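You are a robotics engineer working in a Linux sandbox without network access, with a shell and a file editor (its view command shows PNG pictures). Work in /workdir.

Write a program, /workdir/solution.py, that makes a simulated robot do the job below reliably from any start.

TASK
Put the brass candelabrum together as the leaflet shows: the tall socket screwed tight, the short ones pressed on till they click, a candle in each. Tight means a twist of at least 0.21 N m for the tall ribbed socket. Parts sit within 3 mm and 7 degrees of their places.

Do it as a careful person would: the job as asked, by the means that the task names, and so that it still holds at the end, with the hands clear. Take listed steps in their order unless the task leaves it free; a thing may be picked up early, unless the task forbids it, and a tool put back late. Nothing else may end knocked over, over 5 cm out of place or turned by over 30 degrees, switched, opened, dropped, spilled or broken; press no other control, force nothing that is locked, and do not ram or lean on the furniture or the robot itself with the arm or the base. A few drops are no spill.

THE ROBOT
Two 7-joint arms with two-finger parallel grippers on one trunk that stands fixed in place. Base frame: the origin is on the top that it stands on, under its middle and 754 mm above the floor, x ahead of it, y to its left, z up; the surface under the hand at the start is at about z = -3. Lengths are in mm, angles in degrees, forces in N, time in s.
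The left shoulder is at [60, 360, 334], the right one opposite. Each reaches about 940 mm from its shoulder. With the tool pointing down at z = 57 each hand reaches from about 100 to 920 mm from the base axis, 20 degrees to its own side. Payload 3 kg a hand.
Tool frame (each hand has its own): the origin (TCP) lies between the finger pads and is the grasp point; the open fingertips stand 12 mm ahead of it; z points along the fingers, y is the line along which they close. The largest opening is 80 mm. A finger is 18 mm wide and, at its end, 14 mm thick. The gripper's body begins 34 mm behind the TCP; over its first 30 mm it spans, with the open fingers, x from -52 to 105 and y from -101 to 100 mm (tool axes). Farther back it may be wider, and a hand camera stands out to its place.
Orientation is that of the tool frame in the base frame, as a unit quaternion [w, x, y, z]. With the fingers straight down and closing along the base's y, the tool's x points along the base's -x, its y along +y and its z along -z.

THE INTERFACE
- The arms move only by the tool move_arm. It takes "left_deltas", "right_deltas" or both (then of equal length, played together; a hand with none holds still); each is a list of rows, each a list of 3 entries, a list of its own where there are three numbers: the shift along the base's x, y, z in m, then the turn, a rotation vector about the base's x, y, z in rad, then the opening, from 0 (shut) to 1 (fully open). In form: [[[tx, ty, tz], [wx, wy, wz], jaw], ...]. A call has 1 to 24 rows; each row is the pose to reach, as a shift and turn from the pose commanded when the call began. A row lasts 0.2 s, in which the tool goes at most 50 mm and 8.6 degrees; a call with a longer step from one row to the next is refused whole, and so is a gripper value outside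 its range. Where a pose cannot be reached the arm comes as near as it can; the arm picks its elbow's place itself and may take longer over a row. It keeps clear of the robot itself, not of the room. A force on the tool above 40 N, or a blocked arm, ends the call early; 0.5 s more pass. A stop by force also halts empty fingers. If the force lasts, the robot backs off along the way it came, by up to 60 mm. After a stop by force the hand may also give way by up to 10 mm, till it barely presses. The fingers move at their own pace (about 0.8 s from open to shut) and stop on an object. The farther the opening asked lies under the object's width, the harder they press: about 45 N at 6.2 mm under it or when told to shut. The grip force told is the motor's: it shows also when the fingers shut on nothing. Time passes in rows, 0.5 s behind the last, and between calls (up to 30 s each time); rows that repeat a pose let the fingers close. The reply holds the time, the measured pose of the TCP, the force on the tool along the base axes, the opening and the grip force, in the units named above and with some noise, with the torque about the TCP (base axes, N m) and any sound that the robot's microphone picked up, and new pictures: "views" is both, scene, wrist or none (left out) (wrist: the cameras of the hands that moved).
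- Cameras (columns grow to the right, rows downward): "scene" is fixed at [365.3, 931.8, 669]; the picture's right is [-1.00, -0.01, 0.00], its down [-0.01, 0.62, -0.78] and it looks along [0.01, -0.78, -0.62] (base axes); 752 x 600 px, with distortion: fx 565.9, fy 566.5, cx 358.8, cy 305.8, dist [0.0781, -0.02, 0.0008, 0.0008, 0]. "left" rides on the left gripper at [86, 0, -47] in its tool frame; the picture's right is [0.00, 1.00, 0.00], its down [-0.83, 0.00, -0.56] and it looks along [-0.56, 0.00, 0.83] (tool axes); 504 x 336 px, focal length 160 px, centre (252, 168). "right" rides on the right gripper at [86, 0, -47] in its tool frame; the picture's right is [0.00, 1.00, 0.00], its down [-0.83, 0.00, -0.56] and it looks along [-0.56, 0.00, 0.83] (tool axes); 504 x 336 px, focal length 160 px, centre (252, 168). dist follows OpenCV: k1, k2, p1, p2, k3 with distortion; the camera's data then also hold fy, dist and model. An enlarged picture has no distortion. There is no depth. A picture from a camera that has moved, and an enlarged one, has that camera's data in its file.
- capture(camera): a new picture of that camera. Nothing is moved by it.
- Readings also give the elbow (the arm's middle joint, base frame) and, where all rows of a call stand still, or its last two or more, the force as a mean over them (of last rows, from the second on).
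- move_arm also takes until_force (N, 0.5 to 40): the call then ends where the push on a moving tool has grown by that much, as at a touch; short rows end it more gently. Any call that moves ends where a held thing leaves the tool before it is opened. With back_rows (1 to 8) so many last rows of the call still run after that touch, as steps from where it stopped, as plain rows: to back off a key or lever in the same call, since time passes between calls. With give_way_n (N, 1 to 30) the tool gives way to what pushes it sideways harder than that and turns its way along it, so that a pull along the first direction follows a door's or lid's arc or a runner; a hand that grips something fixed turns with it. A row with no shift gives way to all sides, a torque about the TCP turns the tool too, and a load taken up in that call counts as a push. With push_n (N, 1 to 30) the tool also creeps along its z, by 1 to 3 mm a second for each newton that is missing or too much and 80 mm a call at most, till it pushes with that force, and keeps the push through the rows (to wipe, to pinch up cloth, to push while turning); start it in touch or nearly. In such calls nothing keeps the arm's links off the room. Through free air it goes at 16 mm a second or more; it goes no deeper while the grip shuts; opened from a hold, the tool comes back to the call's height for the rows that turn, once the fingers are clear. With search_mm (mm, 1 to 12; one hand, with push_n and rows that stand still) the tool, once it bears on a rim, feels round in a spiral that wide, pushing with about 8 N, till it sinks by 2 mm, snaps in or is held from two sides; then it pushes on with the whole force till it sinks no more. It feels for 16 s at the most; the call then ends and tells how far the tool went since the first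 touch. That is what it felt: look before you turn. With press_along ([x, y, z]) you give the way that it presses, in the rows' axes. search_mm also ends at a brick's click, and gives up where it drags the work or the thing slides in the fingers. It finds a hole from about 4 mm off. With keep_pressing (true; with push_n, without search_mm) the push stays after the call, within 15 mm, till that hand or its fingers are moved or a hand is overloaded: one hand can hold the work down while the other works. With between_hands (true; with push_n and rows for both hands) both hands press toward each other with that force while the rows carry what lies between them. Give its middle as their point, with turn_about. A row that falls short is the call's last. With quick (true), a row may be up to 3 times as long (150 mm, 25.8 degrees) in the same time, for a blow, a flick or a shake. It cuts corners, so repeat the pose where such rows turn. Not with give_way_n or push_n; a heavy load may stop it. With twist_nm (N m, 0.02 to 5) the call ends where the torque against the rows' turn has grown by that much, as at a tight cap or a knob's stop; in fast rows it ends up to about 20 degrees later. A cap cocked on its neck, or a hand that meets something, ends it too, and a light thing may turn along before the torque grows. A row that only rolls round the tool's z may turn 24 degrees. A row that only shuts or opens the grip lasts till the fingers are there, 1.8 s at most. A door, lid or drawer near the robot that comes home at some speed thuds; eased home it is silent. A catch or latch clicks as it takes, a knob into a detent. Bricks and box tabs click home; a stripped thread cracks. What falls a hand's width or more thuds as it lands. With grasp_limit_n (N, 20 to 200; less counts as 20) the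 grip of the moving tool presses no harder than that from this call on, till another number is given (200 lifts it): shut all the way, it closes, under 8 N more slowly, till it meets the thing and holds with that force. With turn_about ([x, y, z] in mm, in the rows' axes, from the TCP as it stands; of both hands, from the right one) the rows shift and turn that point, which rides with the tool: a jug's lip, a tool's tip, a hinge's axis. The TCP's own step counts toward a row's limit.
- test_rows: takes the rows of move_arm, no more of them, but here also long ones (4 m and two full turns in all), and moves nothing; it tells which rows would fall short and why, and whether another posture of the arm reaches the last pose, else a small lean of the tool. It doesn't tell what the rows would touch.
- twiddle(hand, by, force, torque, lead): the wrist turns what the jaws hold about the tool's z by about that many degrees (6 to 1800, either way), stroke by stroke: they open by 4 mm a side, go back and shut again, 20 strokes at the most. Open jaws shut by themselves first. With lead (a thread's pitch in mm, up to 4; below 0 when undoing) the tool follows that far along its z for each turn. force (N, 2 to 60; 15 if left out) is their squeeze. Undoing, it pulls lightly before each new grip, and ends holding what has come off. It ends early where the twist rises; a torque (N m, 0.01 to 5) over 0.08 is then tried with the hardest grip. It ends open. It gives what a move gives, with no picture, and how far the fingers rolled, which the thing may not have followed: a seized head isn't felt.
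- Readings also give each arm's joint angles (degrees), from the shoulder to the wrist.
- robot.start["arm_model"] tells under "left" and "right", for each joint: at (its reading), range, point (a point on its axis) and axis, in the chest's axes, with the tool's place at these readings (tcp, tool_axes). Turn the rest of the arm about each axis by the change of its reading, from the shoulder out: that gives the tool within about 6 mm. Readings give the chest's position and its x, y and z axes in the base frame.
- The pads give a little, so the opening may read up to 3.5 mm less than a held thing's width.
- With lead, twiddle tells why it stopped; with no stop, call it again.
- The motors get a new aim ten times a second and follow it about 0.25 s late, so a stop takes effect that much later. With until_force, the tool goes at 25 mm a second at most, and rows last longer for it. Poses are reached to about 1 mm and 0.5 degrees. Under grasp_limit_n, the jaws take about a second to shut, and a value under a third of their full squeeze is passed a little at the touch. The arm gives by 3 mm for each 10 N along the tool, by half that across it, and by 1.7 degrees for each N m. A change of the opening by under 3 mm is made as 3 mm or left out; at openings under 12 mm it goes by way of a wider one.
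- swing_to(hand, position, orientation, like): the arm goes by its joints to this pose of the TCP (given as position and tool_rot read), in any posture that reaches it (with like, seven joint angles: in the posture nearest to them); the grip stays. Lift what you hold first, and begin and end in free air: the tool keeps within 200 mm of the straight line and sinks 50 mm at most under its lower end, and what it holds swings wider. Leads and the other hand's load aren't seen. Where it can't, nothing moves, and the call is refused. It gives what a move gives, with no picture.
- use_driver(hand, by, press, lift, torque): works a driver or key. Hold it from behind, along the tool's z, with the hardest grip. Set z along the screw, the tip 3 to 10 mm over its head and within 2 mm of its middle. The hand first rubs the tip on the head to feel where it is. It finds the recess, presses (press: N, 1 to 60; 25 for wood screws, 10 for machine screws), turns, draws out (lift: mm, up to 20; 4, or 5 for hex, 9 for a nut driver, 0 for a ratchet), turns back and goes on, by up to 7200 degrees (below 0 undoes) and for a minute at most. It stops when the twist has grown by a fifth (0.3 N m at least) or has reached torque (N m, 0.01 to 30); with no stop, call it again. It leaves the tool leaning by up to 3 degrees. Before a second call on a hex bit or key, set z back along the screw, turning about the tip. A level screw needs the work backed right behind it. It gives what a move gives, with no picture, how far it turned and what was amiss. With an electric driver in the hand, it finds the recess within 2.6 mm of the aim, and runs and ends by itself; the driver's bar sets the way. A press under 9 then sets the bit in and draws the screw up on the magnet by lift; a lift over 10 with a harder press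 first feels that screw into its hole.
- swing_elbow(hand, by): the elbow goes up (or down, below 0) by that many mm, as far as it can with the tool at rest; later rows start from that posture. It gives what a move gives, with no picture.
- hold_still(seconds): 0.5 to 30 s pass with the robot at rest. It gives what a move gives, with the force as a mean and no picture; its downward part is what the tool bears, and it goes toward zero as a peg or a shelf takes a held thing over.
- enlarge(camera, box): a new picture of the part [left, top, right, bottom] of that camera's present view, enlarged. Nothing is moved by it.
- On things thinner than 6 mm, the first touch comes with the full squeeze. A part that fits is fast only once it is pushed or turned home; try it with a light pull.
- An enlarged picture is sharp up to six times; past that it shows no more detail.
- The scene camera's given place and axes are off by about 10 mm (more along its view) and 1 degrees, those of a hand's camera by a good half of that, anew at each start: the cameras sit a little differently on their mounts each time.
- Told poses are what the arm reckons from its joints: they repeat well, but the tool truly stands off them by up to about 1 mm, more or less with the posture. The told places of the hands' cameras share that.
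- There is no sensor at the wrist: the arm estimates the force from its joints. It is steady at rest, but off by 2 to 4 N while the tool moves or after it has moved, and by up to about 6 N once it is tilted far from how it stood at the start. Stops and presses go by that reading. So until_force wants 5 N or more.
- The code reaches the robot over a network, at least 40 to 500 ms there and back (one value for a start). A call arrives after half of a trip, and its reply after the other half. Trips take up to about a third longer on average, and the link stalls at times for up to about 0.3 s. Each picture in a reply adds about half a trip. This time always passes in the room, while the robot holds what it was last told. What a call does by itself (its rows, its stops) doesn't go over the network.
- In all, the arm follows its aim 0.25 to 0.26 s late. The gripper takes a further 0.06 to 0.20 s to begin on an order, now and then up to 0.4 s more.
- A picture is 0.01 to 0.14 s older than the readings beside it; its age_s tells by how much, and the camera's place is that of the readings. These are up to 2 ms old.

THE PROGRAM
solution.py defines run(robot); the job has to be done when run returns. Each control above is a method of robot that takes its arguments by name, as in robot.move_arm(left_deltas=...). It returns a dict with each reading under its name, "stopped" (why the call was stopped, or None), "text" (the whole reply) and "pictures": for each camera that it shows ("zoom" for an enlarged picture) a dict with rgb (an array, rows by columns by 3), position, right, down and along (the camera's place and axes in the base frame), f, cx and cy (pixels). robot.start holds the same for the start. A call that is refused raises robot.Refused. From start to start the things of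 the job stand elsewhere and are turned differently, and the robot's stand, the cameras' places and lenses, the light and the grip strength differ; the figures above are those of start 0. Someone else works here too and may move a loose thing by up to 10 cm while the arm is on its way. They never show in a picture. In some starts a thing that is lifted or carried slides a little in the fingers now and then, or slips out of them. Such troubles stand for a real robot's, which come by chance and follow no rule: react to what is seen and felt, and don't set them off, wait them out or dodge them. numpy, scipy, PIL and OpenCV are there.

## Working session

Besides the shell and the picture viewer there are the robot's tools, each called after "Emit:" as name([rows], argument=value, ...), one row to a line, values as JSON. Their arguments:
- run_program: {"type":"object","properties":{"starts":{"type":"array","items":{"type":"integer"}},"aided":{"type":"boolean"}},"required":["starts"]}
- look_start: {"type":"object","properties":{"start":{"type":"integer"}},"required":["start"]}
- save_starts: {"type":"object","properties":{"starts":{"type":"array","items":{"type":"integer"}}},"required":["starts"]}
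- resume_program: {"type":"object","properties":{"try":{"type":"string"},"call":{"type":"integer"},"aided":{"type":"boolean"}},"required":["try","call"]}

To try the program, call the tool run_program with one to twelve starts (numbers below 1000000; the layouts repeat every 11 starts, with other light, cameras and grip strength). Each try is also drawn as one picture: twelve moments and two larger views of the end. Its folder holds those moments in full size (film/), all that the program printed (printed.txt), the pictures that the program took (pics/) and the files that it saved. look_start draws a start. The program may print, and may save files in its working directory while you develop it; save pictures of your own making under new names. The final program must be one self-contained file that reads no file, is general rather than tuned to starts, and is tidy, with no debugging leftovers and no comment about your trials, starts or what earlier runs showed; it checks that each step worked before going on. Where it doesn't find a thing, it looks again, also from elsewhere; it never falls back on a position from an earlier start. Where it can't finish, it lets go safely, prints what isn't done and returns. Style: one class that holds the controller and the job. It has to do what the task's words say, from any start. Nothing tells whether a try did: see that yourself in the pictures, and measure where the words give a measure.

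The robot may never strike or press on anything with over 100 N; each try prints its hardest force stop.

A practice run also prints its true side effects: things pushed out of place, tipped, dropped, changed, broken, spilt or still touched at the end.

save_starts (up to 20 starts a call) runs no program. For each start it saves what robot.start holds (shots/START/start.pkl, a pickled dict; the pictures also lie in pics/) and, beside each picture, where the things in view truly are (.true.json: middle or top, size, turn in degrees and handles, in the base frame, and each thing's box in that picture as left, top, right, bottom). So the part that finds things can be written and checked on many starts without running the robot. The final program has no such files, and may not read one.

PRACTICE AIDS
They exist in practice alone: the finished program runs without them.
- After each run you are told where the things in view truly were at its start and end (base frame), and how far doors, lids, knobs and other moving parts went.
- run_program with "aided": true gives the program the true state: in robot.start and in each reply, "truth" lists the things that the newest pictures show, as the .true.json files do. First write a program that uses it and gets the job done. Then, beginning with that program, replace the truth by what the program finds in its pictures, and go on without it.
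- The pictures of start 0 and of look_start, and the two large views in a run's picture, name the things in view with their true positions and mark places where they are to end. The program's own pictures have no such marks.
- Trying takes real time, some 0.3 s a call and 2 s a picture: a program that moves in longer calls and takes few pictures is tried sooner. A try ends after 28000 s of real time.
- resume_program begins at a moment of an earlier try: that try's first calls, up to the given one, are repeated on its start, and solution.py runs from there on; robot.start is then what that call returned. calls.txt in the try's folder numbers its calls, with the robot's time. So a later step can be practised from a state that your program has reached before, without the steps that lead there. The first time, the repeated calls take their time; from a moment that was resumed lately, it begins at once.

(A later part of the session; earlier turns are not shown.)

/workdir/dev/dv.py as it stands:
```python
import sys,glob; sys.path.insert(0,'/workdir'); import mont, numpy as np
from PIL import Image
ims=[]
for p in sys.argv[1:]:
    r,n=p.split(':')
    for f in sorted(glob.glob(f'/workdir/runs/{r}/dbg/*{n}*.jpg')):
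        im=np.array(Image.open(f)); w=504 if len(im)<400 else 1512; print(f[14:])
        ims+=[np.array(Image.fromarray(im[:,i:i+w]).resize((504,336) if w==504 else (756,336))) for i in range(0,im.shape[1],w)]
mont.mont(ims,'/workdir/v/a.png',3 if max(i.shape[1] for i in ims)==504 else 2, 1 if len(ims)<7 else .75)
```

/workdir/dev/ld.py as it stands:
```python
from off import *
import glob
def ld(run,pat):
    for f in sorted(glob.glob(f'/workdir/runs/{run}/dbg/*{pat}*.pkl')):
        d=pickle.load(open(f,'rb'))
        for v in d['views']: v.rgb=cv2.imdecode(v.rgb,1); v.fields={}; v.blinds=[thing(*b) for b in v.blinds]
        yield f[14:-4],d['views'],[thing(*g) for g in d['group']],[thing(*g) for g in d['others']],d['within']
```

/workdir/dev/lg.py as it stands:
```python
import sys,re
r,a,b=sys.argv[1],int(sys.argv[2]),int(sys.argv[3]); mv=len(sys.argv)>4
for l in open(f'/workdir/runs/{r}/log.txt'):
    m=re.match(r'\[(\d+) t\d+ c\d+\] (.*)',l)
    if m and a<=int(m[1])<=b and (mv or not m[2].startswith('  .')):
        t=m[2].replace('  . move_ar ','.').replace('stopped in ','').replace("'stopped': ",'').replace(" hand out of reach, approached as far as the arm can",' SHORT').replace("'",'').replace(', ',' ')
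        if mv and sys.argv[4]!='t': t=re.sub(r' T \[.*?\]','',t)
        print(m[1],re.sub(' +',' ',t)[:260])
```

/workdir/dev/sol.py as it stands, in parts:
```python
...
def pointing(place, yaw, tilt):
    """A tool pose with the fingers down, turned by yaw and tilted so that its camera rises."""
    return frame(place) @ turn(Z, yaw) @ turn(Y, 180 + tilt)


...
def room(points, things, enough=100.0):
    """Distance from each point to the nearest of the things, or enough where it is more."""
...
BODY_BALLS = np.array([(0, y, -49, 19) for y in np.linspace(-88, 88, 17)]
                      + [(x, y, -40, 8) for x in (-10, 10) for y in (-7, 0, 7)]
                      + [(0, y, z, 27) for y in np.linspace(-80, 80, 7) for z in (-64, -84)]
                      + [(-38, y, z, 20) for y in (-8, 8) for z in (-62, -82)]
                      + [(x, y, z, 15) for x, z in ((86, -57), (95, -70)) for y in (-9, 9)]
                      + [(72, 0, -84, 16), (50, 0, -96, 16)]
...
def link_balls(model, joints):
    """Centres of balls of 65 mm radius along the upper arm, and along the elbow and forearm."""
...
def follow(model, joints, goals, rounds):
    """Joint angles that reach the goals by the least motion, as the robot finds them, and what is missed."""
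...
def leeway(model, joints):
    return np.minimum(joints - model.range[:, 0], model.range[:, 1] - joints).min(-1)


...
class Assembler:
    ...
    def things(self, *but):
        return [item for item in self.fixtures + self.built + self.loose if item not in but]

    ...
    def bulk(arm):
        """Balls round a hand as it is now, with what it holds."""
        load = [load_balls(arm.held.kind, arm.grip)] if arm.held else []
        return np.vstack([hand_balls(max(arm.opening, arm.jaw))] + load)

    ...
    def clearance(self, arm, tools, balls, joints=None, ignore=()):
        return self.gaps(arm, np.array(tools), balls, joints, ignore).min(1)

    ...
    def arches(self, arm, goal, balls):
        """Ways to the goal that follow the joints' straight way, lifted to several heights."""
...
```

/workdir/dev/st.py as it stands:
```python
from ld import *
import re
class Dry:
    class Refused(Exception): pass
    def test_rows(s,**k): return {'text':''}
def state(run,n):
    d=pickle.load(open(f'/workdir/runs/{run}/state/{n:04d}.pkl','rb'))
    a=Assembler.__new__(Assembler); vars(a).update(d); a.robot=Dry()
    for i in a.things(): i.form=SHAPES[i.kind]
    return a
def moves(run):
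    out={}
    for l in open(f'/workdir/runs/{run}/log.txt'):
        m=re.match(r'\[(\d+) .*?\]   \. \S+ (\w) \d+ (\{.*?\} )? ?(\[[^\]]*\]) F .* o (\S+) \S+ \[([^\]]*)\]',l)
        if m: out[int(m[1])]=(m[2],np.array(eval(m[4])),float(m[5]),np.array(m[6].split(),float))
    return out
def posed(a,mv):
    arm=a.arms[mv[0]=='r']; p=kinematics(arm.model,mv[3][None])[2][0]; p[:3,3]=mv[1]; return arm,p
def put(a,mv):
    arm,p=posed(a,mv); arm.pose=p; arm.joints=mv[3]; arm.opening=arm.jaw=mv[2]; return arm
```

View /workdir/v/a.png

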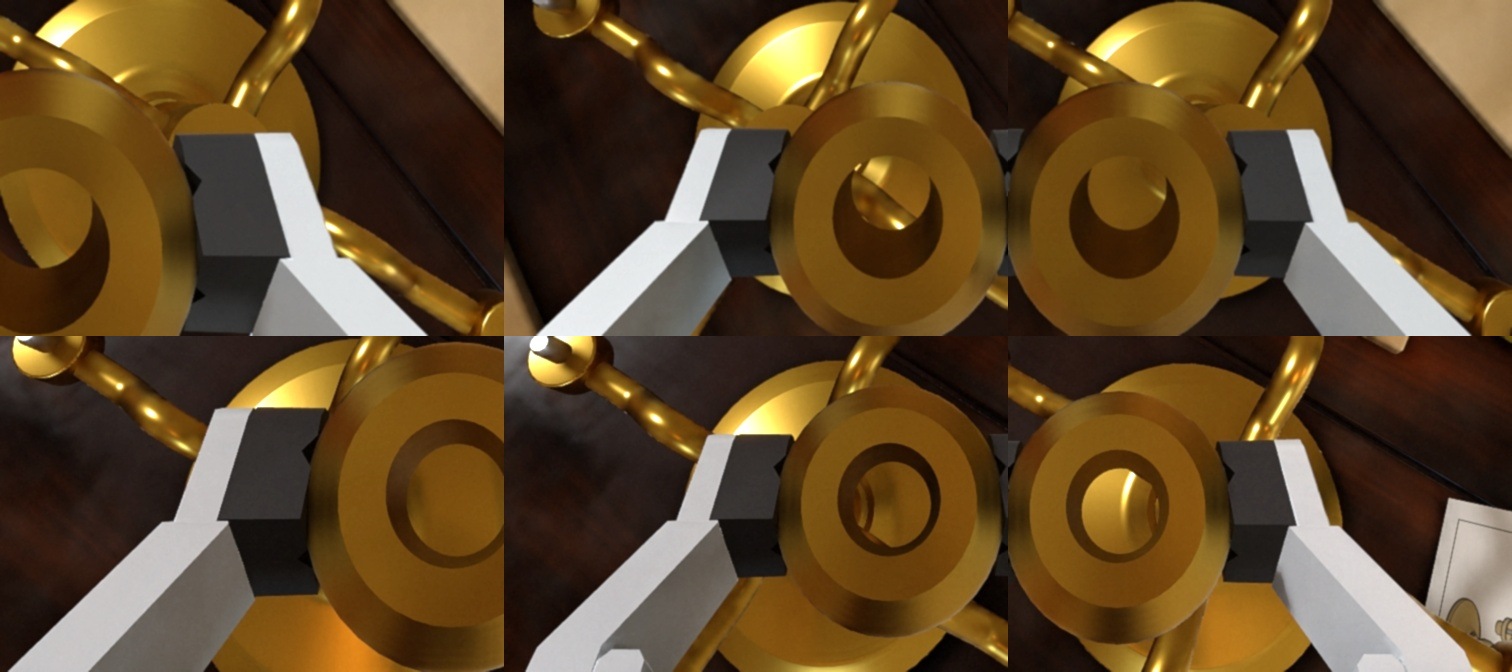

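```bash
cd /workdir && for s in 22 23 24 25 26 27 29 30 31 32; do echo "== $s"; python3 dev/lg.py 017_start$s 0 400 | awk '/===== arm/{p=1} /===== ball/{p=0} p' | grep -v "identify\|aim\|=====\| off\|bring" | sed 's/ to \[.*//' | cut -c1-110 | head -14; done
```

```text
== 22
111 plan arm right 11.2 [388.27 367.63 17.57] z [ 0. 0. -1.] x [-0.15 -0.99 -0. ] lean 0
119 refit 0.64 [-0.27 0.1 0.35] [0. 0. 1.]
135 grip [0.65 0.61 0.61] [ 0.74 0.09 -0.13 -0.01 0.19 -0.17]
138 end [-0.16 -0.29 -1.4 0.05 -0.16 -0.32]
147 check [0.61 0.61 0.48 0.38 0.38 0.35 0.31 0.27 0.3 0.31 0.27 0.27] [-0.03 -0.01 0.35 0.22 -0.11 -0.02]
147 plan arm left 9.5 [449.38 358.25 17.68] z [ 0. 0. -1.] x [-0.15 -0.99 -0. ] lean 0
155 refit 0.66 [-0.72 0.39 -0.73] [-0. 0. 1.]
172 grip [0.72 0.68 0.45] [ 1.17 0.01 0.01 -0.05 0.66 -0.3 ]
175 end [-0.3 0.38 -0.62 0.28 0.06 0.1 ]
184 check [0.66 0.66 0.38 0.39 0.4 0.4 0.31] [-0.62 -0.11 -0.31 0.1 -0.47 1.93]
== 23
112 plan arm right 12.5 [376.23 396.26 16.86] z [ 0.04 0.26 -0.97] x [-0.14 -0.96 -0.26] lean 15
120 refit 0.69 [ 1.19 -0.37 0.13] [ 0. -0. 1.]
136 grip [0.63 0.6 0. ] [ 1.34 -0.19 -1.72 -0.15 0.66 0.03]
139 end [ 1.12 -0.69 16.63 0.24 -0.06 -0.22]
152 grip [0.69 0.64 0. ] [-0.08 0.27 1.49 -0.12 -0. 0.12]
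155 end [ 0.49 -0.81 -0.81 0.16 0.23 0.4 ]
164 check [0.6 0.51 0.37 0.32 0.37 0.33 0.3 0.3 0.31 0.31 0.28 0.31] [ 0.84 -0.45 0.3 0.06 -0.29 -2.64]
164 plan arm right 10.1 [437.36 386.81 16.83] z [ 0.04 0.26 -0.97] x [-0.14 -0.96 -0.26] lean 15
169 refit 0.64 [ 0.95 -0.99 0.3 ] [0. 0. 1.]
185 grip [0.68 0. 0.67] [-1.47 0.06 0.54 -0.24 0.61 -0.65]
188 end [ 0.02 -0.89 20.39 0.17 0.31 0.11]
201 grip [0.65 0.6 0. ] [-0.69 0.13 0.38 -0.28 -0.3 0.14]
204 end [ 0.24 -0.38 42.79 -0.18 -0.13 0.19]
215 check [0.66 0.66 0.38 0.31 0.33 0.36] [ 0.24 -0.53 0.49 -0.11 -0.22 -0.94]
== 24
115 plan arm right 11.1 [375.01 270.03 24.34] z [-0. 0. -1.] x [-0.09 -1. -0. ] lean 0
120 refit 0.65 [ 0.85 0.29 -0.26] [0. 0. 1.]
136 grip [0.63 0.59 0.59] [ 0.65 -0.3 -0.7 0.1 0.3 0.06]
139 end [ 0.36 -0.59 15.51 0.16 -0.28 -0.04]
152 grip [0.63 0.6 0.58] [-0.5 -0.14 0.13 0.16 -0.03 -0.14]
155 end [-0.47 0.04 2.79 0.34 -0.2 0.1 ]
164 check [0.64 0.64 0.64 0.33 0.36 0.32 0.29 0.26 0.29 0.31 0.26 0.27 0.29] [ 0.69 0.45 -0.19 -0.06 -0.21 0.0
164 plan arm right 9.1 [436.6 264.7 24.23] z [ 0. -0. -1.] x [-0.09 -1. 0. ] lean 0
169 refit 0.62 [ 1.08 0.19 -0.2 ] [0. 0. 1.]
185 grip [0.69 0.65 0.52] [ 0.1 -0.12 0.02 0.16 0.25 0.06]
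189 end [-0.18 0.31 -1.32 -0.26 -0.09 0.18]
198 check [0.62 0.62 0.33 0.34 0.36 0.35 0.28] [ 0.76 -0.66 -0.6 -0.39 -0.32 1.63]
== 25
110 plan arm right 12.5 [356.95 388.01 15.45] z [ 0. 0.26 -0.97] x [-0.01 -0.97 -0.26] lean 15
119 refit 0.65 [-0. 1.68 -0.03] [-0. 0. 1.]
135 grip [0.62 0.58 0.53] [-0.36 0.45 -0.28 -0.11 0.32 0.35]
138 end [ 0.01 0.18 -0.92 0.02 -0.45 -0.27]
147 check [0.65 0.65 0.36 0.33 0.34 0.34 0.25 0.29 0.29 0.29 0.28 0.29] [-0.49 2.07 0.23 0.09 0.49 -1.36]
147 TROUBLE no arm is in sight
231 TROUBLE no arm is in sight
311 plan arm right 10.1 [418.23 386.82 16.06] z [ 0. 0.26 -0.97] x [-0. -0.97 -0.26] lean 15
317 refit 0.60 [ 0.49 2.1 -0.3 ] [0. 0. 1.]
333 grip [0.74 0.67 0.57] [-1.1 0.03 0.65 -0.08 0.25 -0.21]
336 end [-0.38 0.92 1.08 0.1 -0.03 -0.47]
345 check [0.42 0.38 0.36 0.36 0.35 0.34 0.29] [-0.2 2.31 -0.67 -0.2 -0.18 -1.36]
345 TROUBLE the arm does not sit in its place
== 26
110 plan arm right 12.3 [349.38 398.04 23.05] z [-0. 0.26 -0.97] x [ 0.01 -0.97 -0.26] lean 15
118 refit 0.72 [-0.07 1.07 0.63] [0. 0. 1.]
134 grip [0.73 0.71 0.61] [ 1.08 -0.14 -0.84 0.13 0.69 0.05]
138 end [ 0.87 -0.34 -1.45 -0.22 -0.23 -0.24]
147 check [0.41 0.4 0.41 0.33 0.35 0.34 0.28 0.3 0.27 0.27 0.3 ] [-1.07 0.39 1.09 0.38 0.54 0.42]
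147 TROUBLE the arm does not sit in its place
200 check [0.34 0.34 0.26 0.26 0.25 0.23] [-0.84 -0.37 0.78 0.61 -0.02 0.45]
200 plan arm right 12.7 [411.28 398.67 22.94] z [-0. 0.26 -0.97] x [ 0.01 -0.97 -0.26] lean 15
209 refit 0.66 [0.17 0.76 0.34] [0. 0. 1.]
225 grip [0.73 0.7 0.62] [ 0.67 -0.2 -0.9 0.16 0.4 0.05]
228 end [ 0.99 -0.23 -0.92 0.18 0.1 0.32]
237 check [0.35 0.35 0.32 0.32 0.33 0.35 0.36 0.66 0.65 0.4 0.35] [-1.21 0.89 29.79 -0.02 -0.04 0.47]
237 TROUBLE the arm does not sit in its place
348 check [0.37 0.34 0.35 0.38 0.38 0.36] [-1.28 -0.34 -0.69 -1.1 1. 0.19]
== 27
108 plan arm right 10.4 [397.94 304.1 16.18] z [ 0. 0. -1.] x [-0.18 -0.98 -0. ] lean 0
116 refit 0.65 [-0.74 1.87 -0.98] [0. 0. 1.]
132 grip [0.73 0.69 0.37] [ 0.71 -0.2 -0.83 -0.15 0.41 0.06]
135 end [-0.72 0.36 -0.51 -0.09 0.12 0.19]
144 check [0.67 0.66 0.52 0.35 0.37 0.36 0.28 0.31 0.32 0.3 0.31 0.27] [-0.1 0.3 -0.47 0.47 -0.05 -0.41]
144 plan arm left 9.1 [476.91 357.2 16.3 ] z [ 0. 0. -1.] x [-0.21 -0.98 -0. ] lean 0
151 refit 0.59 [-0.17 0.09 -0.97] [0. 0. 1.]
168 grip [0.68 0.64 0.65] [-0.21 -0.57 0.15 0.33 -0.26 -0.08]
172 end [-0.41 0.01 -1.07 -0.16 0.1 0.05]
181 check [0.61 0.61 0.6 0.35 0.33 0.31 0.28] [-1.3 -0.43 -0.51 0.19 -0.13 -1.35]
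== 29
107 plan arm right 13.1 [312.25 364.49 18.5 ] z [ 0.03 0.26 -0.97] x [-0.11 -0.96 -0.26] lean 15
115 refit 0.65 [ 0.69 -0.1 0.1 ] [0. 0. 1.]
131 grip [0.61 0.58 0.5 ] [ 0.48 0.13 -0.44 -0.17 -0.29 -0.23]
134 end [-0.09 -0.39 -0.65 -0.04 -0.05 -0.27]
143 check [0.65 0.65 0.65 0.31 0.32 0.31 0.28 0.26 0.28 0.29 0.27 0.28] [ 0.51 0.06 -0.05 0.3 0.29 -0.49]
143 plan arm right 11.8 [378.62 406.08 18.5 ] z [ 0. 0.26 -0.97] x [-0. -0.97 -0.26] lean 15
148 refit 0.61 [ 1.09 0.15 -0.16] [-0. -0. 1.]
164 grip [0.68 0.64 0.54] [ 2.44 0.14 -1.93 -0.05 0.96 -0.16]
167 end [-1.07 0.12 44.76 0.42 0.02 0.11]
180 grip [0.65 0.61 0.53] [ 0.14 -0.18 -0.14 -0.07 0.23 -0.09]
183 end [ 0.58 0.43 39.81 0.19 -0.06 0.38]
194 check [0.63 0.63 0.49 0.27 0.29 0.29] [ 0.6 -0.34 -0.18 -0.13 0.18 0.05]
== 30
136 plan arm right 12.8 [360.73 415.47 20.56] z [ 0.03 0.26 -0.97] x [-0.1 -0.96 -0.26] lean 15
144 refit 0.58 [-0.63 0.73 -0.49] [0. 0. 1.]
160 grip [0.58 0.54 0.57] [ 1.28 0.15 -0.7 0.02 0.29 -0.4 ]
163 end [ 1.34 -0.49 17.08 0.18 -0.04 -0.11]
176 grip [0.56 0.52 0.56] [ 4.33 0.04 -10.44 -0.01 3.83 0. ]
179 end [ 0.13 0.73 48.04 0. 0.03 0.06]
183 Traceback (most recent call last):
== 31
110 plan arm left 12.2 [434.53 417.23 17.82] z [-0. 0. -1.] x [-0.09 -1. -0. ] lean 0
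115 refit 0.64 [ 0.46 0.88 -0.04] [0. 0. 1.]
131 grip [0.75 0.72 0.64] [ 0.79 -0.23 -0.48 -0.1 0.39 0.05]
134 end [-0.56 0.25 -1.19 -0.11 -0.25 0.41]
143 check [0.64 0.64 0.49 0.37 0.37 0.36 0.32 0.32 0.32 0.31 0.28 0.29] [-0.03 0.39 -0.74 0.02 -0.07 0.37]
143 plan arm right 10.6 [372.94 422.35 17.81] z [ 0.02 0.26 -0.97] x [-0.09 -0.96 -0.26] lean 15
151 refit 0.63 [-0.92 0.16 -0.53] [0. 0. 1.]
167 grip [0.58 0.52 0.57] [ 1.64 0.1 -1.16 0.03 0.81 1.12]
170 end [-0.37 0.3 44.39 0.3 0.05 -0.48]
183 grip [0.61 0.48 0.51] [ 0.64 0.2 -0.47 0.16 0.31 0.23]
186 end [-0.04 0.33 39.65 0.06 0.29 -0.12]
197 check [0.61 0.61 0.35 0.31 0.33 0.28] [-0.62 0.67 -0.41 -0.02 0.32 0.35]
== 32
134 plan arm right 12.5 [440.43 366.81 21.25] z [ 0.06 0.25 -0.97] x [-0.24 -0.94 -0.26] lean 15
139 refit 0.63 [-0.58 0.07 -0.99] [0. 0. 1.]
155 grip [0.71 0.67 0.44] [ 0.02 -0.23 -0.17 -0.17 0.49 -0.32]
159 end [ 0.24 -0.29 -0.81 0.11 0.02 -0.04]
168 check [0.58 0.58 0.34 0.34 0.34 0.29 0.27 0.25 0.24 0.26 0.24] [-0.39 -1.14 -1.1 -0.61 0.24 -0.22]
168 plan arm right 10.3 [380.43 382.05 21.2 ] z [ 0.06 0.25 -0.97] x [-0.23 -0.94 -0.26] lean 15
173 refit 0.66 [-0.56 -0.02 -1.27] [0. 0. 1.]
189 grip [0.75 0.69 0.52] [ 0.31 0.11 -0.17 -0.18 0.58 0.21]
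193 end [ 0.36 0.07 -0.77 -0.13 0.28 -0.03]
202 check [0.61 0.61 0.35 0.31 0.31 0.27 0.28] [-0.54 -0.84 -1.12 -0.12 0.28 -0.83]
```

```bash
cd /workdir && python3 dev/dv.py 017_start29:0164*grip 017_start31:0167*grip 017_start30:0176*grip 017_start26:0147*check 017_start25:0345*check 017_start29:0148
```

```text
017_start29/dbg/0164_014_grip_arm.jpg
017_start31/dbg/0167_015_grip_arm.jpg
017_start30/dbg/0176_015_grip_arm.jpg
017_start26/dbg/0147_013_check_arm.jpg
017_start25/dbg/0345_021_check_arm.jpg
017_start29/dbg/0148_013_take_arm.jpg
```

View /workdir/v/a.png

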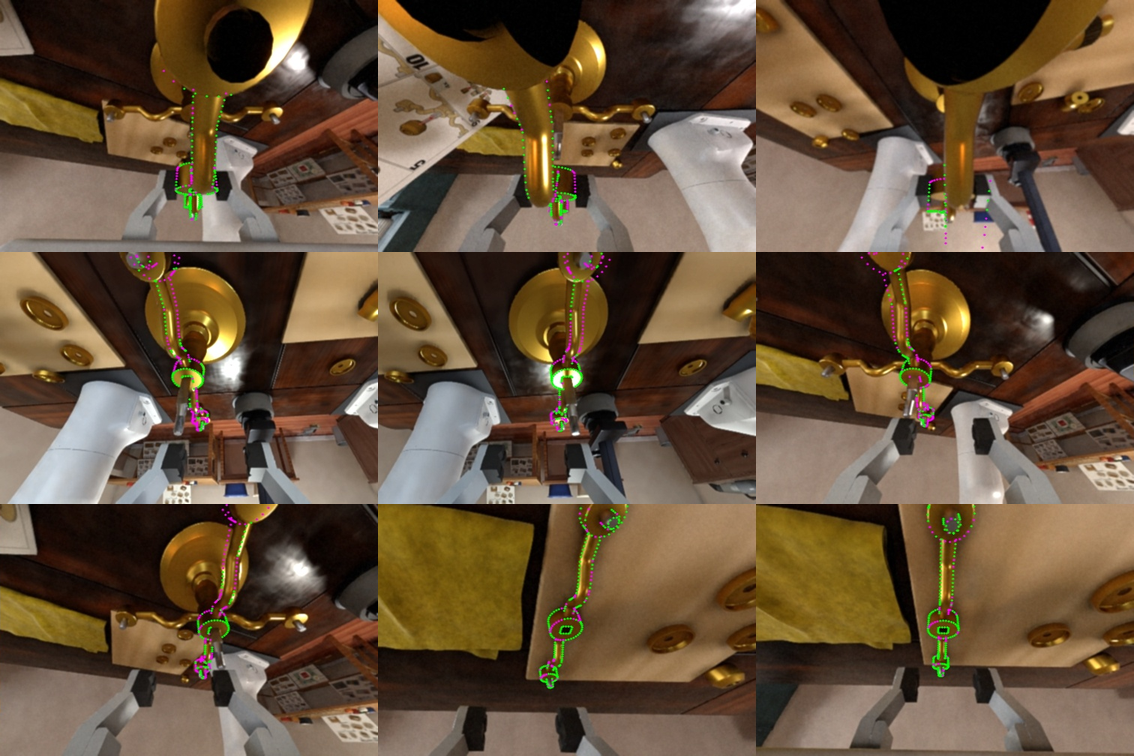

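```bash
cd /workdir && python3 dev/lg.py 017_start23 335 369 m | cut -c1-200; echo; python3 dev/lg.py 017_start24 198 209 m | cut -c1-200; python3 dev/dv.py 017_start24:0206
```

```text
335 .l 1 [496.7 491.2 45.1] F [1.8 2.7 2.5] o 37.8 0.1 [ 4 40 -18 110 1 76 -15] 
336 .l 9 {until_force: 8} [472.7 491.8 19.4] F [1.3 1.7 2.1] o 37.8 0.0 [ 4 40 -18 114 2 71 -16] 
337 .l 3 [472.9 491.7 19.5] F [1.5 1.7 2.2] o 29.4 30.8 [ 4 40 -18 114 2 71 -16] 
338 .l 3 [472.6 492.6 39.9] F [1.7 0.6 -2.8] o 29.4 31.3 [ 4 38 -18 115 1 73 -16] 
338 bring 4.0 [302.1 324.03 48.31] [-0.68 -0.18 -0.71] [ 0.68 0.18 -0.71]
340 .l 23 [289.3 371.9 107.7] F [1.4 1.8 -0.3] o 29.4 31.0 [ -4 3 -3 156 6 66 -176] 
342 .l 6 [302.5 323.4 63.5] F [-0.7 2.6 -0.6] o 29.4 30.9 [ 0 13 2 153 13 59 -175] 
343 grip [0.95 0.91 0.91] [-0.06 -0.6 0.39 0.07 -0.02 -0.07]
344 .l 2 [301.8 323.8 53.5] F [0.7 2.6 0.9] o 29.4 30.9 [ 0 14 2 153 13 57 -175] 
345 .l 8 {until_force: 5} [303.2 324.0 48.5] F [1.6 2.1 2.8] o 29.4 31.0 [ 0 16 2 152 13 56 -176] {row 8 (left hand): touch}
345 down [ 0.69 0.32 -0.04 -0.14 0.15 0.26]
346 .l 3 [302.6 323.4 48.3] F [2.4 2.8 2.8] o 38.6 0.1 [ 0 16 2 153 13 56 -176] 
347 .l 5 [330.2 331.6 76.6] F [0.4 1.6 1.1] o 38.6 0.0 [ -1 13 1 149 12 63 -174] 
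347 plan tall socket right 3.1 [300.46 323.76 48.45] z [-0. -0. -1.] x [-0.97 -0.26 -0. ] lean 0 to [216.91 102.71 156.37] [0. 0. 1.]
349 .l 24 [460.2 580.0 318.1] F [1.1 -1.0 -1.6] o 38.6 0.1 [-16 -9 -13 128 1 71 -39] 
350 .l 7 [429.9 659.6 420.0] F [0.8 -1.6 0.4] o 38.6 0.2 [-25 -16 -13 122 -4 73 4] 
352 .r 24 [529.5 97.6 301.9] F [1.0 -0.2 1.0] o 37.8 0.0 [ 16 23 33 96 -14 65 50] 
353 .r 9 [313.6 275.8 127.3] F [2.8 -1.3 -0.8] o 37.8 0.0 [ 41 43 32 94 -28 52 70] 
355 .r 6 [300.5 323.5 82.2] F [0.8 0.1 1.9] o 37.8 0.0 [ 48 54 29 81 -30 53 71] 
356 refit 0.77 [ 1.89 -0.51 0.48] [ 0. -0. 1.]
357 .r 1 [302.3 323.1 82.9] F [0.0 0.9 0.8] o 37.8 0.0 [ 48 54 29 81 -30 53 71] 
358 .r 9 {until_force: 8} [303.0 322.8 48.9] F [0.6 0.7 1.4] o 37.8 0.0 [ 49 57 28 80 -30 50 70] 
359 .r 3 [302.9 322.9 49.3] F [1.0 1.0 2.0] o 29.7 31.3 [ 50 57 28 79 -31 51 71] 
360 .r 3 [302.3 323.1 69.4] F [0.6 0.3 -1.8] o 29.7 30.7 [ 49 55 28 80 -30 52 70] 
360 bring 1.0 [217.31 102.22 203.74] [ 0. -0. -1.] [-1. 0.06 -0. ]
361  . swing_e r 0 {by: 200} [302.6 323.1 69.6] F [2.0 0.5 -1.7] o 29.7 30.6 [ 63 51 9 81 -10 49 60] {right SHORT: row 1}
361 bring 1.0 [217.43 102.34 203.74] [ 0. -0. -1.] [-0.98 -0.2 -0. ]
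361 bring 1.0 [217.5 102.49 203.74] [ 0. -0. -1.] [-0.9 -0.44 -0. ]
361 bring 1.0 [217.54 102.65 203.74] [ 0.01 0. -1. ] [-0.75 -0.66 -0. ]
361 bring 1.0 [217.53 102.81 203.74] [ 0. 0. -1.] [-0.55 -0.83 -0. ]
361 bring 1.1 [217.49 102.97 203.74] [ 0. 0. -1.] [-0.32 -0.95 -0. ]
361 bring 1.1 [217.4 103.11 203.74] [ 0. 0. -1.] [-0.06 -1. -0. ]
361 bring 1.2 [217.17 102.13 203.74] [ 0. -0. -1.] [-0.95 0.32 -0. ]
361 TROUBLE there is no way to bring the tall socket to its place
361 ===== trouble
362 .r 3 [302.8 322.8 88.9] F [1.4 0.6 -0.9] o 29.7 31.3 [ 63 49 10 82 -10 50 60] 
364 .r 24 [662.4 -316.2 392.2] F [2.0 -0.2 -2.1] o 29.7 31.1 [ 15 8 -11 99 -1 73 22] 
365 .r 12 [430.5 -659.8 420.4] F [1.5 0.7 3.5] o 0.0 24.5 [ -3 -18 -32 122 -9 74 9] {row 12 (right hand): the held thing left the tool heard: thud thud}
365 Traceback (most recent call last):
366 .r 3 [430.8 -659.8 440.6] F [1.4 0.5 0.9] o 0.0 24.4 [ -3 -18 -31 119 -9 77 9] {heard: thud thud thud thud}
367 .r 3 [430.6 -659.5 460.2] F [0.1 1.9 0.0] o 0.0 24.0 [ -3 -18 -31 116 -9 80 9] 
369 .r 2 [430.2 -660.3 419.9] F [1.7 0.5 2.5] o 0.0 24.3 [ -4 -18 -31 122 -10 74 9] 

198 .r 3 [225.3 -8.4 194.3] F [0.0 1.1 -2.7] o 41.0 0.0 [ 46 -15 20 157 8 36 -7] 
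198 check [0.62 0.62 0.33 0.34 0.36 0.35 0.28] [ 0.76 -0.66 -0.6 -0.39 -0.32 1.63]
198 ===== ball
198 plan ball left 2.8 [222.54 464.59 43.91] z [-0.81 0. -0.59] x [-0.59 0. 0.81] lean 0 to [219.15 468.46 16.57] [-0.09 -1. -0. ]
200 .r 24 [465.1 -607.4 403.0] F [1.4 1.0 -0.1] o 41.0 0.1 [ -5 -17 -24 125 -7 71 6] 
201 .r 2 [430.2 -659.2 419.9] F [1.6 -0.2 -0.4] o 41.0 0.1 [ -8 -17 -27 122 -8 74 8] 
203 .l 16 [278.3 414.5 84.2] F [-1.2 -1.6 1.1] o 0.0 20.1 [ 7 14 -15 151 -4 70 -6] 
205 .l 6 [242.6 464.2 58.6] F [-0.5 -0.5 0.1] o 0.0 20.7 [ 3 17 -19 154 -10 62 -9] 
206 refit 0.66 [-0.42 1.05 0.54] [-0.07 -1. -0. ]
207 .l 1 [241.7 466.8 58.7] F [-0.9 -0.9 0.0] o 0.0 20.2 [ 3 17 -20 154 -10 62 -9] 
208 .l 7 {until_force: 8} [225.0 465.8 48.4] F [-0.8 -1.6 5.3] o 0.0 20.2 [ 5 18 -22 156 -10 59 -10] {row 7 (left hand): touch}
208 TROUBLE the fingers met something on their way to the ball
208 ===== trouble
209 .l 3 [241.5 465.8 59.2] F [-2.3 -0.5 -1.4] o 0.0 20.1 [ 5 17 -22 154 -9 62 -10] 
017_start24/dbg/0206_020_take_ball.jpg
```

View /workdir/v/a.png

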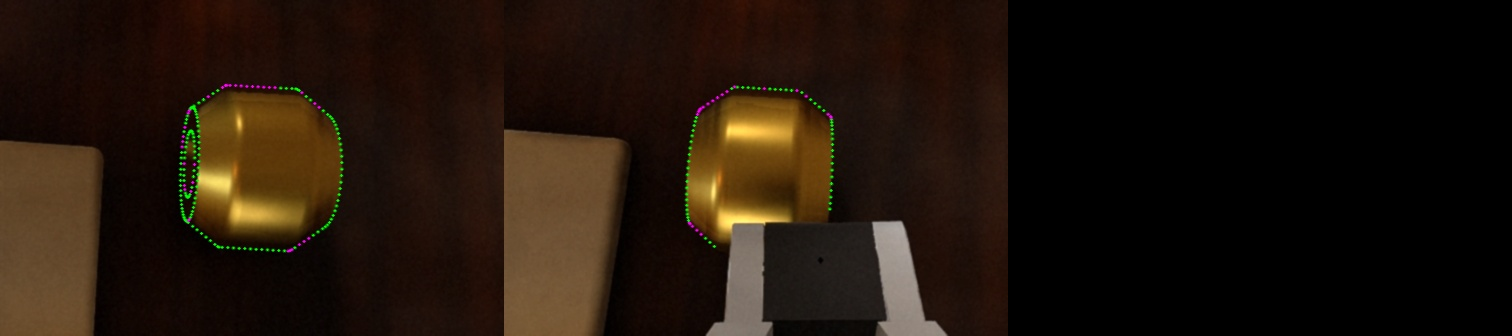

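```bash
cd /workdir && cat > dev/u3.py <<'E'
from st import *
a=state('017_start23',361); arm=a.arms[1]
print([o.model.point[0] for o in a.arms])
g=pointing((217,152,290),0,0); b=a.bulk(arm)
for way in a.arches(arm,g,b):
    c=a.clearance(arm,way,b)
    J=[arm.joints[None]]
    for p in way[1:]: J.append(follow(arm.model,J[-1],p,3)[0])
    J=np.vstack(J); L=link_balls(arm.model,J)[1]
    w={getattr(t,'kind','other'):(room(L,[t],200)-65).min(1) for t in a.things()+a.arms[0].body}
    k=min(w,key=lambda k:w[k].min())
    print(len(way),c.min().round(1),leeway(arm.model,J).min().round(1),k,w[k][0].round(1),w[k].min().round(1),w[k].argmin(), a.clearance(arm,way,BODY_BALLS,J).min())
E
cd dev; python3 u3.py; cd ..; python3 dev/lg.py 017_start29 500 600 | cut -c1-150 | grep -v identify | head -20;  python3 dev/lg.py 017_start29 519 523 m | cut -c1-250
```

```text
[array([ 60., 360.,   0.]), array([  60., -360.,    0.])]
37 7.6 46.0 other 0.3 -12.1 6 -12.070439330042433
37 7.6 46.0 other 0.3 -12.1 6 -12.070439330042433
26 7.6 46.0 other 0.3 -17.6 4 -17.56643409974363
26 7.6 46.0 other 0.3 -17.6 4 -17.56643409974363
44 -2.6 46.0 other 0.3 -12.1 6 -12.08620635798755
44 -2.6 46.0 other 0.3 -12.1 6 -12.08620635798755
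26 -2.6 46.0 other 0.3 -16.1 3 -16.147434853166402
26 -2.6 46.0 other 0.3 -16.1 3 -16.147434853166402
54 12.0 46.0 other 0.3 -12.1 6 -12.08896950530854
51 12.0 46.0 other 0.3 -12.1 6 -12.08896950530854
29 5.6 46.0 other 0.3 -14.3 3 -14.333080045316365
26 5.6 46.0 other 0.3 -14.3 3 -14.333080045316365
68 15.8 46.0 other 0.3 -12.1 6 -12.089266936539275
58 15.8 46.0 other 0.3 -12.1 6 -12.089266936539275
36 11.8 46.0 other 0.3 -14.1 2 -14.115250692055952
26 11.8 46.0 other 0.3 -14.1 2 -14.115250692055952
500 off [ 0.51 0.18 17.14 0.09 0.11 0.31]
501 end [-0.09 -0.32 0.44 0.05 0. -0.16]
510 check [0.77 0.77 0.5 0.41] [-0.42 0.21 -0.22 -0.02 -0.11 -0. ]
510 ===== pan
510 plan pan right 24.6 [170.83 295.89 18.04] z [-0.79 0. -0.62] x [-0.62 0. 0.79] lean 52 to [354.3 367.92 25.63] [ 0.71 -0.71 0. ]
518 refit 0.88 [-0.11 0.53 -1.48] [0. 0. 1.]
522 TROUBLE the arm fell short of its goal
522 ===== trouble
523 bring 7.3 [359.47 363. 18.51] [-0.56 0.56 -0.61] [-0.44 0.43 0.79]
523 bring 8.2 [359.86 363.57 18.51] [-0.68 0.4 -0.61] [-0.53 0.3 0.79]
523 bring 23.2 [364.7 357.26 28.26] [-0.43 0.43 -0.79] [ 0.56 -0.56 -0.61]
531 bring 25.1 [365.19 357.75 28.22] [-0.58 0.29 -0.76] [ 0.45 -0.67 -0.59]
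535 bring 34.5 [280.84 378.84 28.29] [-0.43 0.43 -0.79] [ 0.56 -0.56 -0.61]
535 bring 39.3 [276. 385.15 18.54] [-0.68 0.4 -0.61] [-0.53 0.3 0.79]
540 grip [0.88 0.84 0.85] [ 0.37 -0.1 0.27 -0.01 0.01 -0.01]
542 down [-0.13 -0.14 -0.31 -0.08 0.1 -0.04]
571 plan pan right 7.8 [275.31 385.73 20.41] z [-0.37 0.21 -0.91] x [-0.78 0.45 0.42] lean 25 to [289.06 46.31 125.18] [ 0. -0. 1.]
580 refit 0.78 [-0.11 -0.06 -1.98] [-0. -0. 1.]
584 bring 1.8 [290.28 46.28 140.97] [-0.39 0.15 -0.91] [-0.84 0.33 0.42]
596 grip [0.81 0.77 0.77] [-0.31 0.17 -0.1 -0.05 -0.11 -0.02]
519 .r 1 [196.8 296.2 37.1] F [-0.9 -1.0 1.1] o 51.3 0.0 [48 64 27 75 24 70 52] 
520 .r 9 {until_force: 8} [171.6 297.5 18.1] F [-0.7 -2.5 4.6] o 51.3 0.1 [49 65 27 77 24 66 52] 
521 .r 3 [171.0 296.6 18.1] F [0.0 -5.2 6.5] o 43.1 28.7 [49 65 27 77 24 67 52] 
522 .r 3 [170.4 296.6 30.1] F [0.5 -1.6 -1.1] o 42.9 28.4 [49 63 28 78 24 67 53] {right SHORT: "row 3 (row 3: the arm would meet the robots body; short by 6.0 mm and 0.0 degrees)"}
522 TROUBLE the arm fell short of its goal
522 ===== trouble
523 .r 3 [170.5 296.7 30.1] F [0.4 -1.6 -1.0] o 42.9 29.4 [49 63 28 78 24 67 53] {right SHORT: "row 1 (row 1: the arm would meet the robots body; short by 7.0 mm and 0.0 degrees)"}
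523 bring 7.3 [359.47 363. 18.51] [-0.56 0.56 -0.61] [-0.44 0.43 0.79]
523 bring 8.2 [359.86 363.57 18.51] [-0.68 0.4 -0.61] [-0.53 0.3 0.79]
523 bring 23.2 [364.7 357.26 28.26] [-0.43 0.43 -0.79] [ 0.56 -0.56 -0.61]
```

```bash
cd /workdir && python3 dev/lg.py 017_start29 0 1200 | grep "=====\|plan pan\|check\|TROUBLE\|identify.* pan 0.[5-9]" | cut -c1-150 | sed 's/ z \[.* lean/ lean/' | head -60;  python3 dev/lg.py 017_start29 686 694 m | cut -c1-200;  python3 dev/lg.py 017_start29 893 902 m | cut -c1-200
```

```text
61 identify [ 137. -132. 11.69] pan 0.63 [ 127.98 -135.05 6.44] [-0.39 0.01 0.92]
61 identify [149. 429. 11.73] pan 0.62 [156.55 425.31 8.59] [ 0. -0. 1.]
61 identify [218. 366. 11.73] pan 0.59 [222.27 363.87 8.36] [0. 0. 1.]
61 identify [248. 438. 11.73] pan 0.55 [248.66 432.69 8.33] [ 0. -0. 1.]
61 identify [161. 300. 11.73] pan 0.66 [167.77 296.18 8.21] [0. 0. 1.]
71 ===== column
107 check [0.75 0.75 0.75 0.65] [ 0.28 0.73 0.5 0.28 0.04 -0. ]
107 ===== arm
143 check [0.65 0.65 0.65 0.31 0.32 0.31 0.28 0.26 0.28 0.29 0.27 0.28] [ 0.51 0.06 -0.05 0.3 0.29 -0.49]
143 ===== arm
194 check [0.63 0.63 0.49 0.27 0.29 0.29] [ 0.6 -0.34 -0.18 -0.13 0.18 0.05]
194 ===== ball
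218 TROUBLE the place for the ball is not where it was
218 ===== trouble
277 check [0.3 0.23 0.26 0.23 0.23 0.25] [ 1.01 1.19 -2.5 1.3 -0.33 0.03]
314 check [0.8 0.79 0.26 0.38] [ 0.62 0.57 -0.06 0.05 -0.03 0. ]
314 ===== pan
314 plan pan left 6.7 [ 125.34 -135.39 15.87] lean 25 to [248.95 137.91 155.18] [0. 0. 1.]
352 check [0.77 0.77 0.37 0.41] [-0.16 0.94 0.14 0.35 0.6 0. ]
352 ===== tall socket
431 check [0.68 0.69 0.36] [ 0.2 0.12 -0.18 0.08 -0.04 0. ]
440 ===== pan
440 plan pan right 11.2 [223.93 363.43 20.11] lean 35 to [157.03 98.51 109.18] [0. 0. 1.]
474 check [0.8 0.8 0.81 0.45] [ 0.72 -0.1 0.22 0.11 0.06 -0. ]
474 ===== pan
474 plan pan left 12.2 [250.32 433.14 20.08] lean 35 to [340.86 177.31 109.18] [0. 0. 1.]
510 check [0.77 0.77 0.5 0.41] [-0.42 0.21 -0.22 -0.02 -0.11 -0. ]
510 ===== pan
510 plan pan right 24.6 [170.83 295.89 18.04] lean 52 to [354.3 367.92 25.63] [ 0.71 -0.71 0. ]
522 TROUBLE the arm fell short of its goal
522 ===== trouble
571 plan pan right 7.8 [275.31 385.73 20.41] lean 25 to [289.06 46.31 125.18] [ 0. -0. 1.]
608 check [0.78 0.78 0.77] [ 0.78 -0.22 0.06 0.22 -0.12 0. ]
608 ===== pan
608 plan pan left 29.1 [160.04 429.1 20.35] lean 52 to [357.48 364.74 3.63] [0. 0. 1.]
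628 plan pan right 7.4 [357.48 363.96 19.22] lean 15 to [208.83 229.51 125.18] [ 0. -0. 1.]
630 plan pan right 7.5 [357.68 363.99 19.22] lean 15 to [208.83 229.51 125.18] [ 0. -0. 1.]
630 plan pan right 7.6 [357.48 363.96 20.32] lean 15 to [208.83 229.51 125.18] [ 0. -0. 1.]
630 plan pan right 7.6 [357.68 363.99 20.32] lean 15 to [208.83 229.51 125.18] [ 0. -0. 1.]
630 plan pan right 9.2 [358.15 364.35 19.22] lean 15 to [208.83 229.51 125.18] [ 0. -0. 1.]
663 check [0.78 0.78 0.77] [ 0.41 -1.13 -0.06 -0.06 0.04 0. ]
663 ===== short socket
691 TROUBLE row 7 (right hand): the force on the tool passed its limit at 40 N (the readings are from after the stop); the commanded pose is now the m
691 ===== trouble
753 check [0.23 0.29 0.22 0.18 0.21 0.23] [ 1.8 -1.8 5.5 -0.67 0.39 -0. ]
792 check [0.85 0.85 0.39] [ 0.52 0.01 -0.34 -0.34 0.1 -0. ]
792 ===== short socket
832 check [0.83 0.83 0.42 0.45] [-0.04 -0.09 1.5 0.08 0.17 -0. ]
832 ===== short socket
891 check [0.81 0.81 0.48] [-0.11 0.43 0.17 0.18 0.04 0. ]
891 ===== short socket
900 TROUBLE the fingers did not close on the short socket
900 ===== trouble
991 check [0.88 0.88 0.51 0.39] [ 0.33 -0.24 0.61 -0. 0.2 -0. ]
991 ===== candle
1024 check [0.82 0.81 0.69 0.68] [ 0.9 0.38 0.17 -0.74 -0.55 0. ]
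1024 ===== candle
1057 check [0.88 0.89 0.72 0.71] [-0.12 0.04 1.12 -1.42 -0.08 -0. ]
1057 ===== candle
1094 check [0.73 0.74 0.7 0.7 ] [-0.01 0.82 -0.25 0.18 -0.01 -0. ]
686 grip [0.9 0.86 0.86] [-0.3 -0.03 -0.15 -0.18 -0.1 -0.05]
686 aim 0.75 [0.37 0.18 0.13]
686 aim 0.84 [ 0.36 -0.05 -0.24]
687 .r 2 [157.7 98.6 163.4] F [0.5 -0.3 -0.2] o 29.1 29.1 [ 48 10 28 133 2 52 22] 
688 .r 5 [157.7 98.7 158.5] F [0.4 -0.8 1.6] o 29.1 28.7 [ 48 10 28 133 1 52 22] 
688 off [ 0.29 0.04 13.12 0.05 0.21 0.08]
689 .r 8 {until_force: 7} [157.8 98.7 151.7] F [0.7 -2.3 1.6] o 29.1 29.7 [ 48 11 28 133 1 51 22] {row 7 (right hand): touch}
689 end [0.39 0.04 6.32 0.1 0.11 0.08]
690 .r 10 {push_n: 18 press_along: [0 0 -1]} [157.7 99.1 149.3] F [-0.8 -5.7 16.9] o 29.1 28.8 [ 49 12 28 133 0 51 23] 
691 .r 10 {push_n: 30 press_along: [0 0 -1]} [158.5 99.9 144.7] F [0.5 -1.9 2.5] o 29.1 28.8 [ 49 12 28 133 0 50 23] {row 7 (right hand): the force on the tool passed its limit at 40 N (the readings a
691 TROUBLE row 7 (right hand): the force on the tool passed its limit at 40 N (the readings are from after the stop); the commanded pose is now the measured one
691 ===== trouble
692 .r 4 [157.8 99.7 174.4] F [1.9 -1.2 -2.4] o 29.1 29.0 [ 48 8 28 133 2 54 22] {heard: pop stops so far: 1 the hardest at 40 N}
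692 bring 3.5 [357.69 364.75 37.07] [-0.23 0.13 -0.97] [-0.84 0.48 0.26]
694 .r 22 [333.4 321.9 97.4] F [1.5 -0.2 1.5] o 29.1 28.6 [54 50 15 80 5 49 90] {heard: thud stops so far: 1 the hardest at 40 N}
893 .l 24 [307.1 -128.3 231.5] F [-2.7 -0.4 1.2] o 51.5 0.0 [ 38 12 29 118 -16 60 42] {stops so far: 1 the hardest at 40 N}
894 .l 7 [276.4 -189.2 100.1] F [-0.2 1.1 3.2] o 51.5 0.1 [ 55 28 16 117 -36 40 114] {stops so far: 1 the hardest at 40 N}
896 .l 6 [301.2 -233.4 56.6] F [-0.7 2.2 2.0] o 51.5 0.1 [ 57 40 14 104 -38 41 113] {stops so far: 1 the hardest at 40 N}
897 refit 0.56 [2.6 0.81 0.16] [ 0.27 -0.96 0. ]
898 .l 1 [303.7 -233.2 56.6] F [-0.7 2.3 2.0] o 51.5 0.1 [ 57 40 14 104 -38 41 113] {stops so far: 1 the hardest at 40 N}
899 .l 10 {until_force: 8} [311.8 -230.9 21.6] F [-0.7 -0.4 1.8] o 51.5 0.0 [ 58 45 11 102 -40 38 114] {stops so far: 1 the hardest at 40 N}
900 .l 3 [311.7 -231.0 21.5] F [-0.7 -0.5 1.9] o 0.0 23.1 [ 58 45 11 102 -40 38 114] {stops so far: 1 the hardest at 40 N}
900 TROUBLE the fingers did not close on the short socket
900 ===== trouble
901 .l 6 [302.1 -233.5 60.0] F [0.8 1.4 0.0] o 0.0 22.6 [ 58 40 13 104 -37 41 113] {stops so far: 1 the hardest at 40 N}
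```

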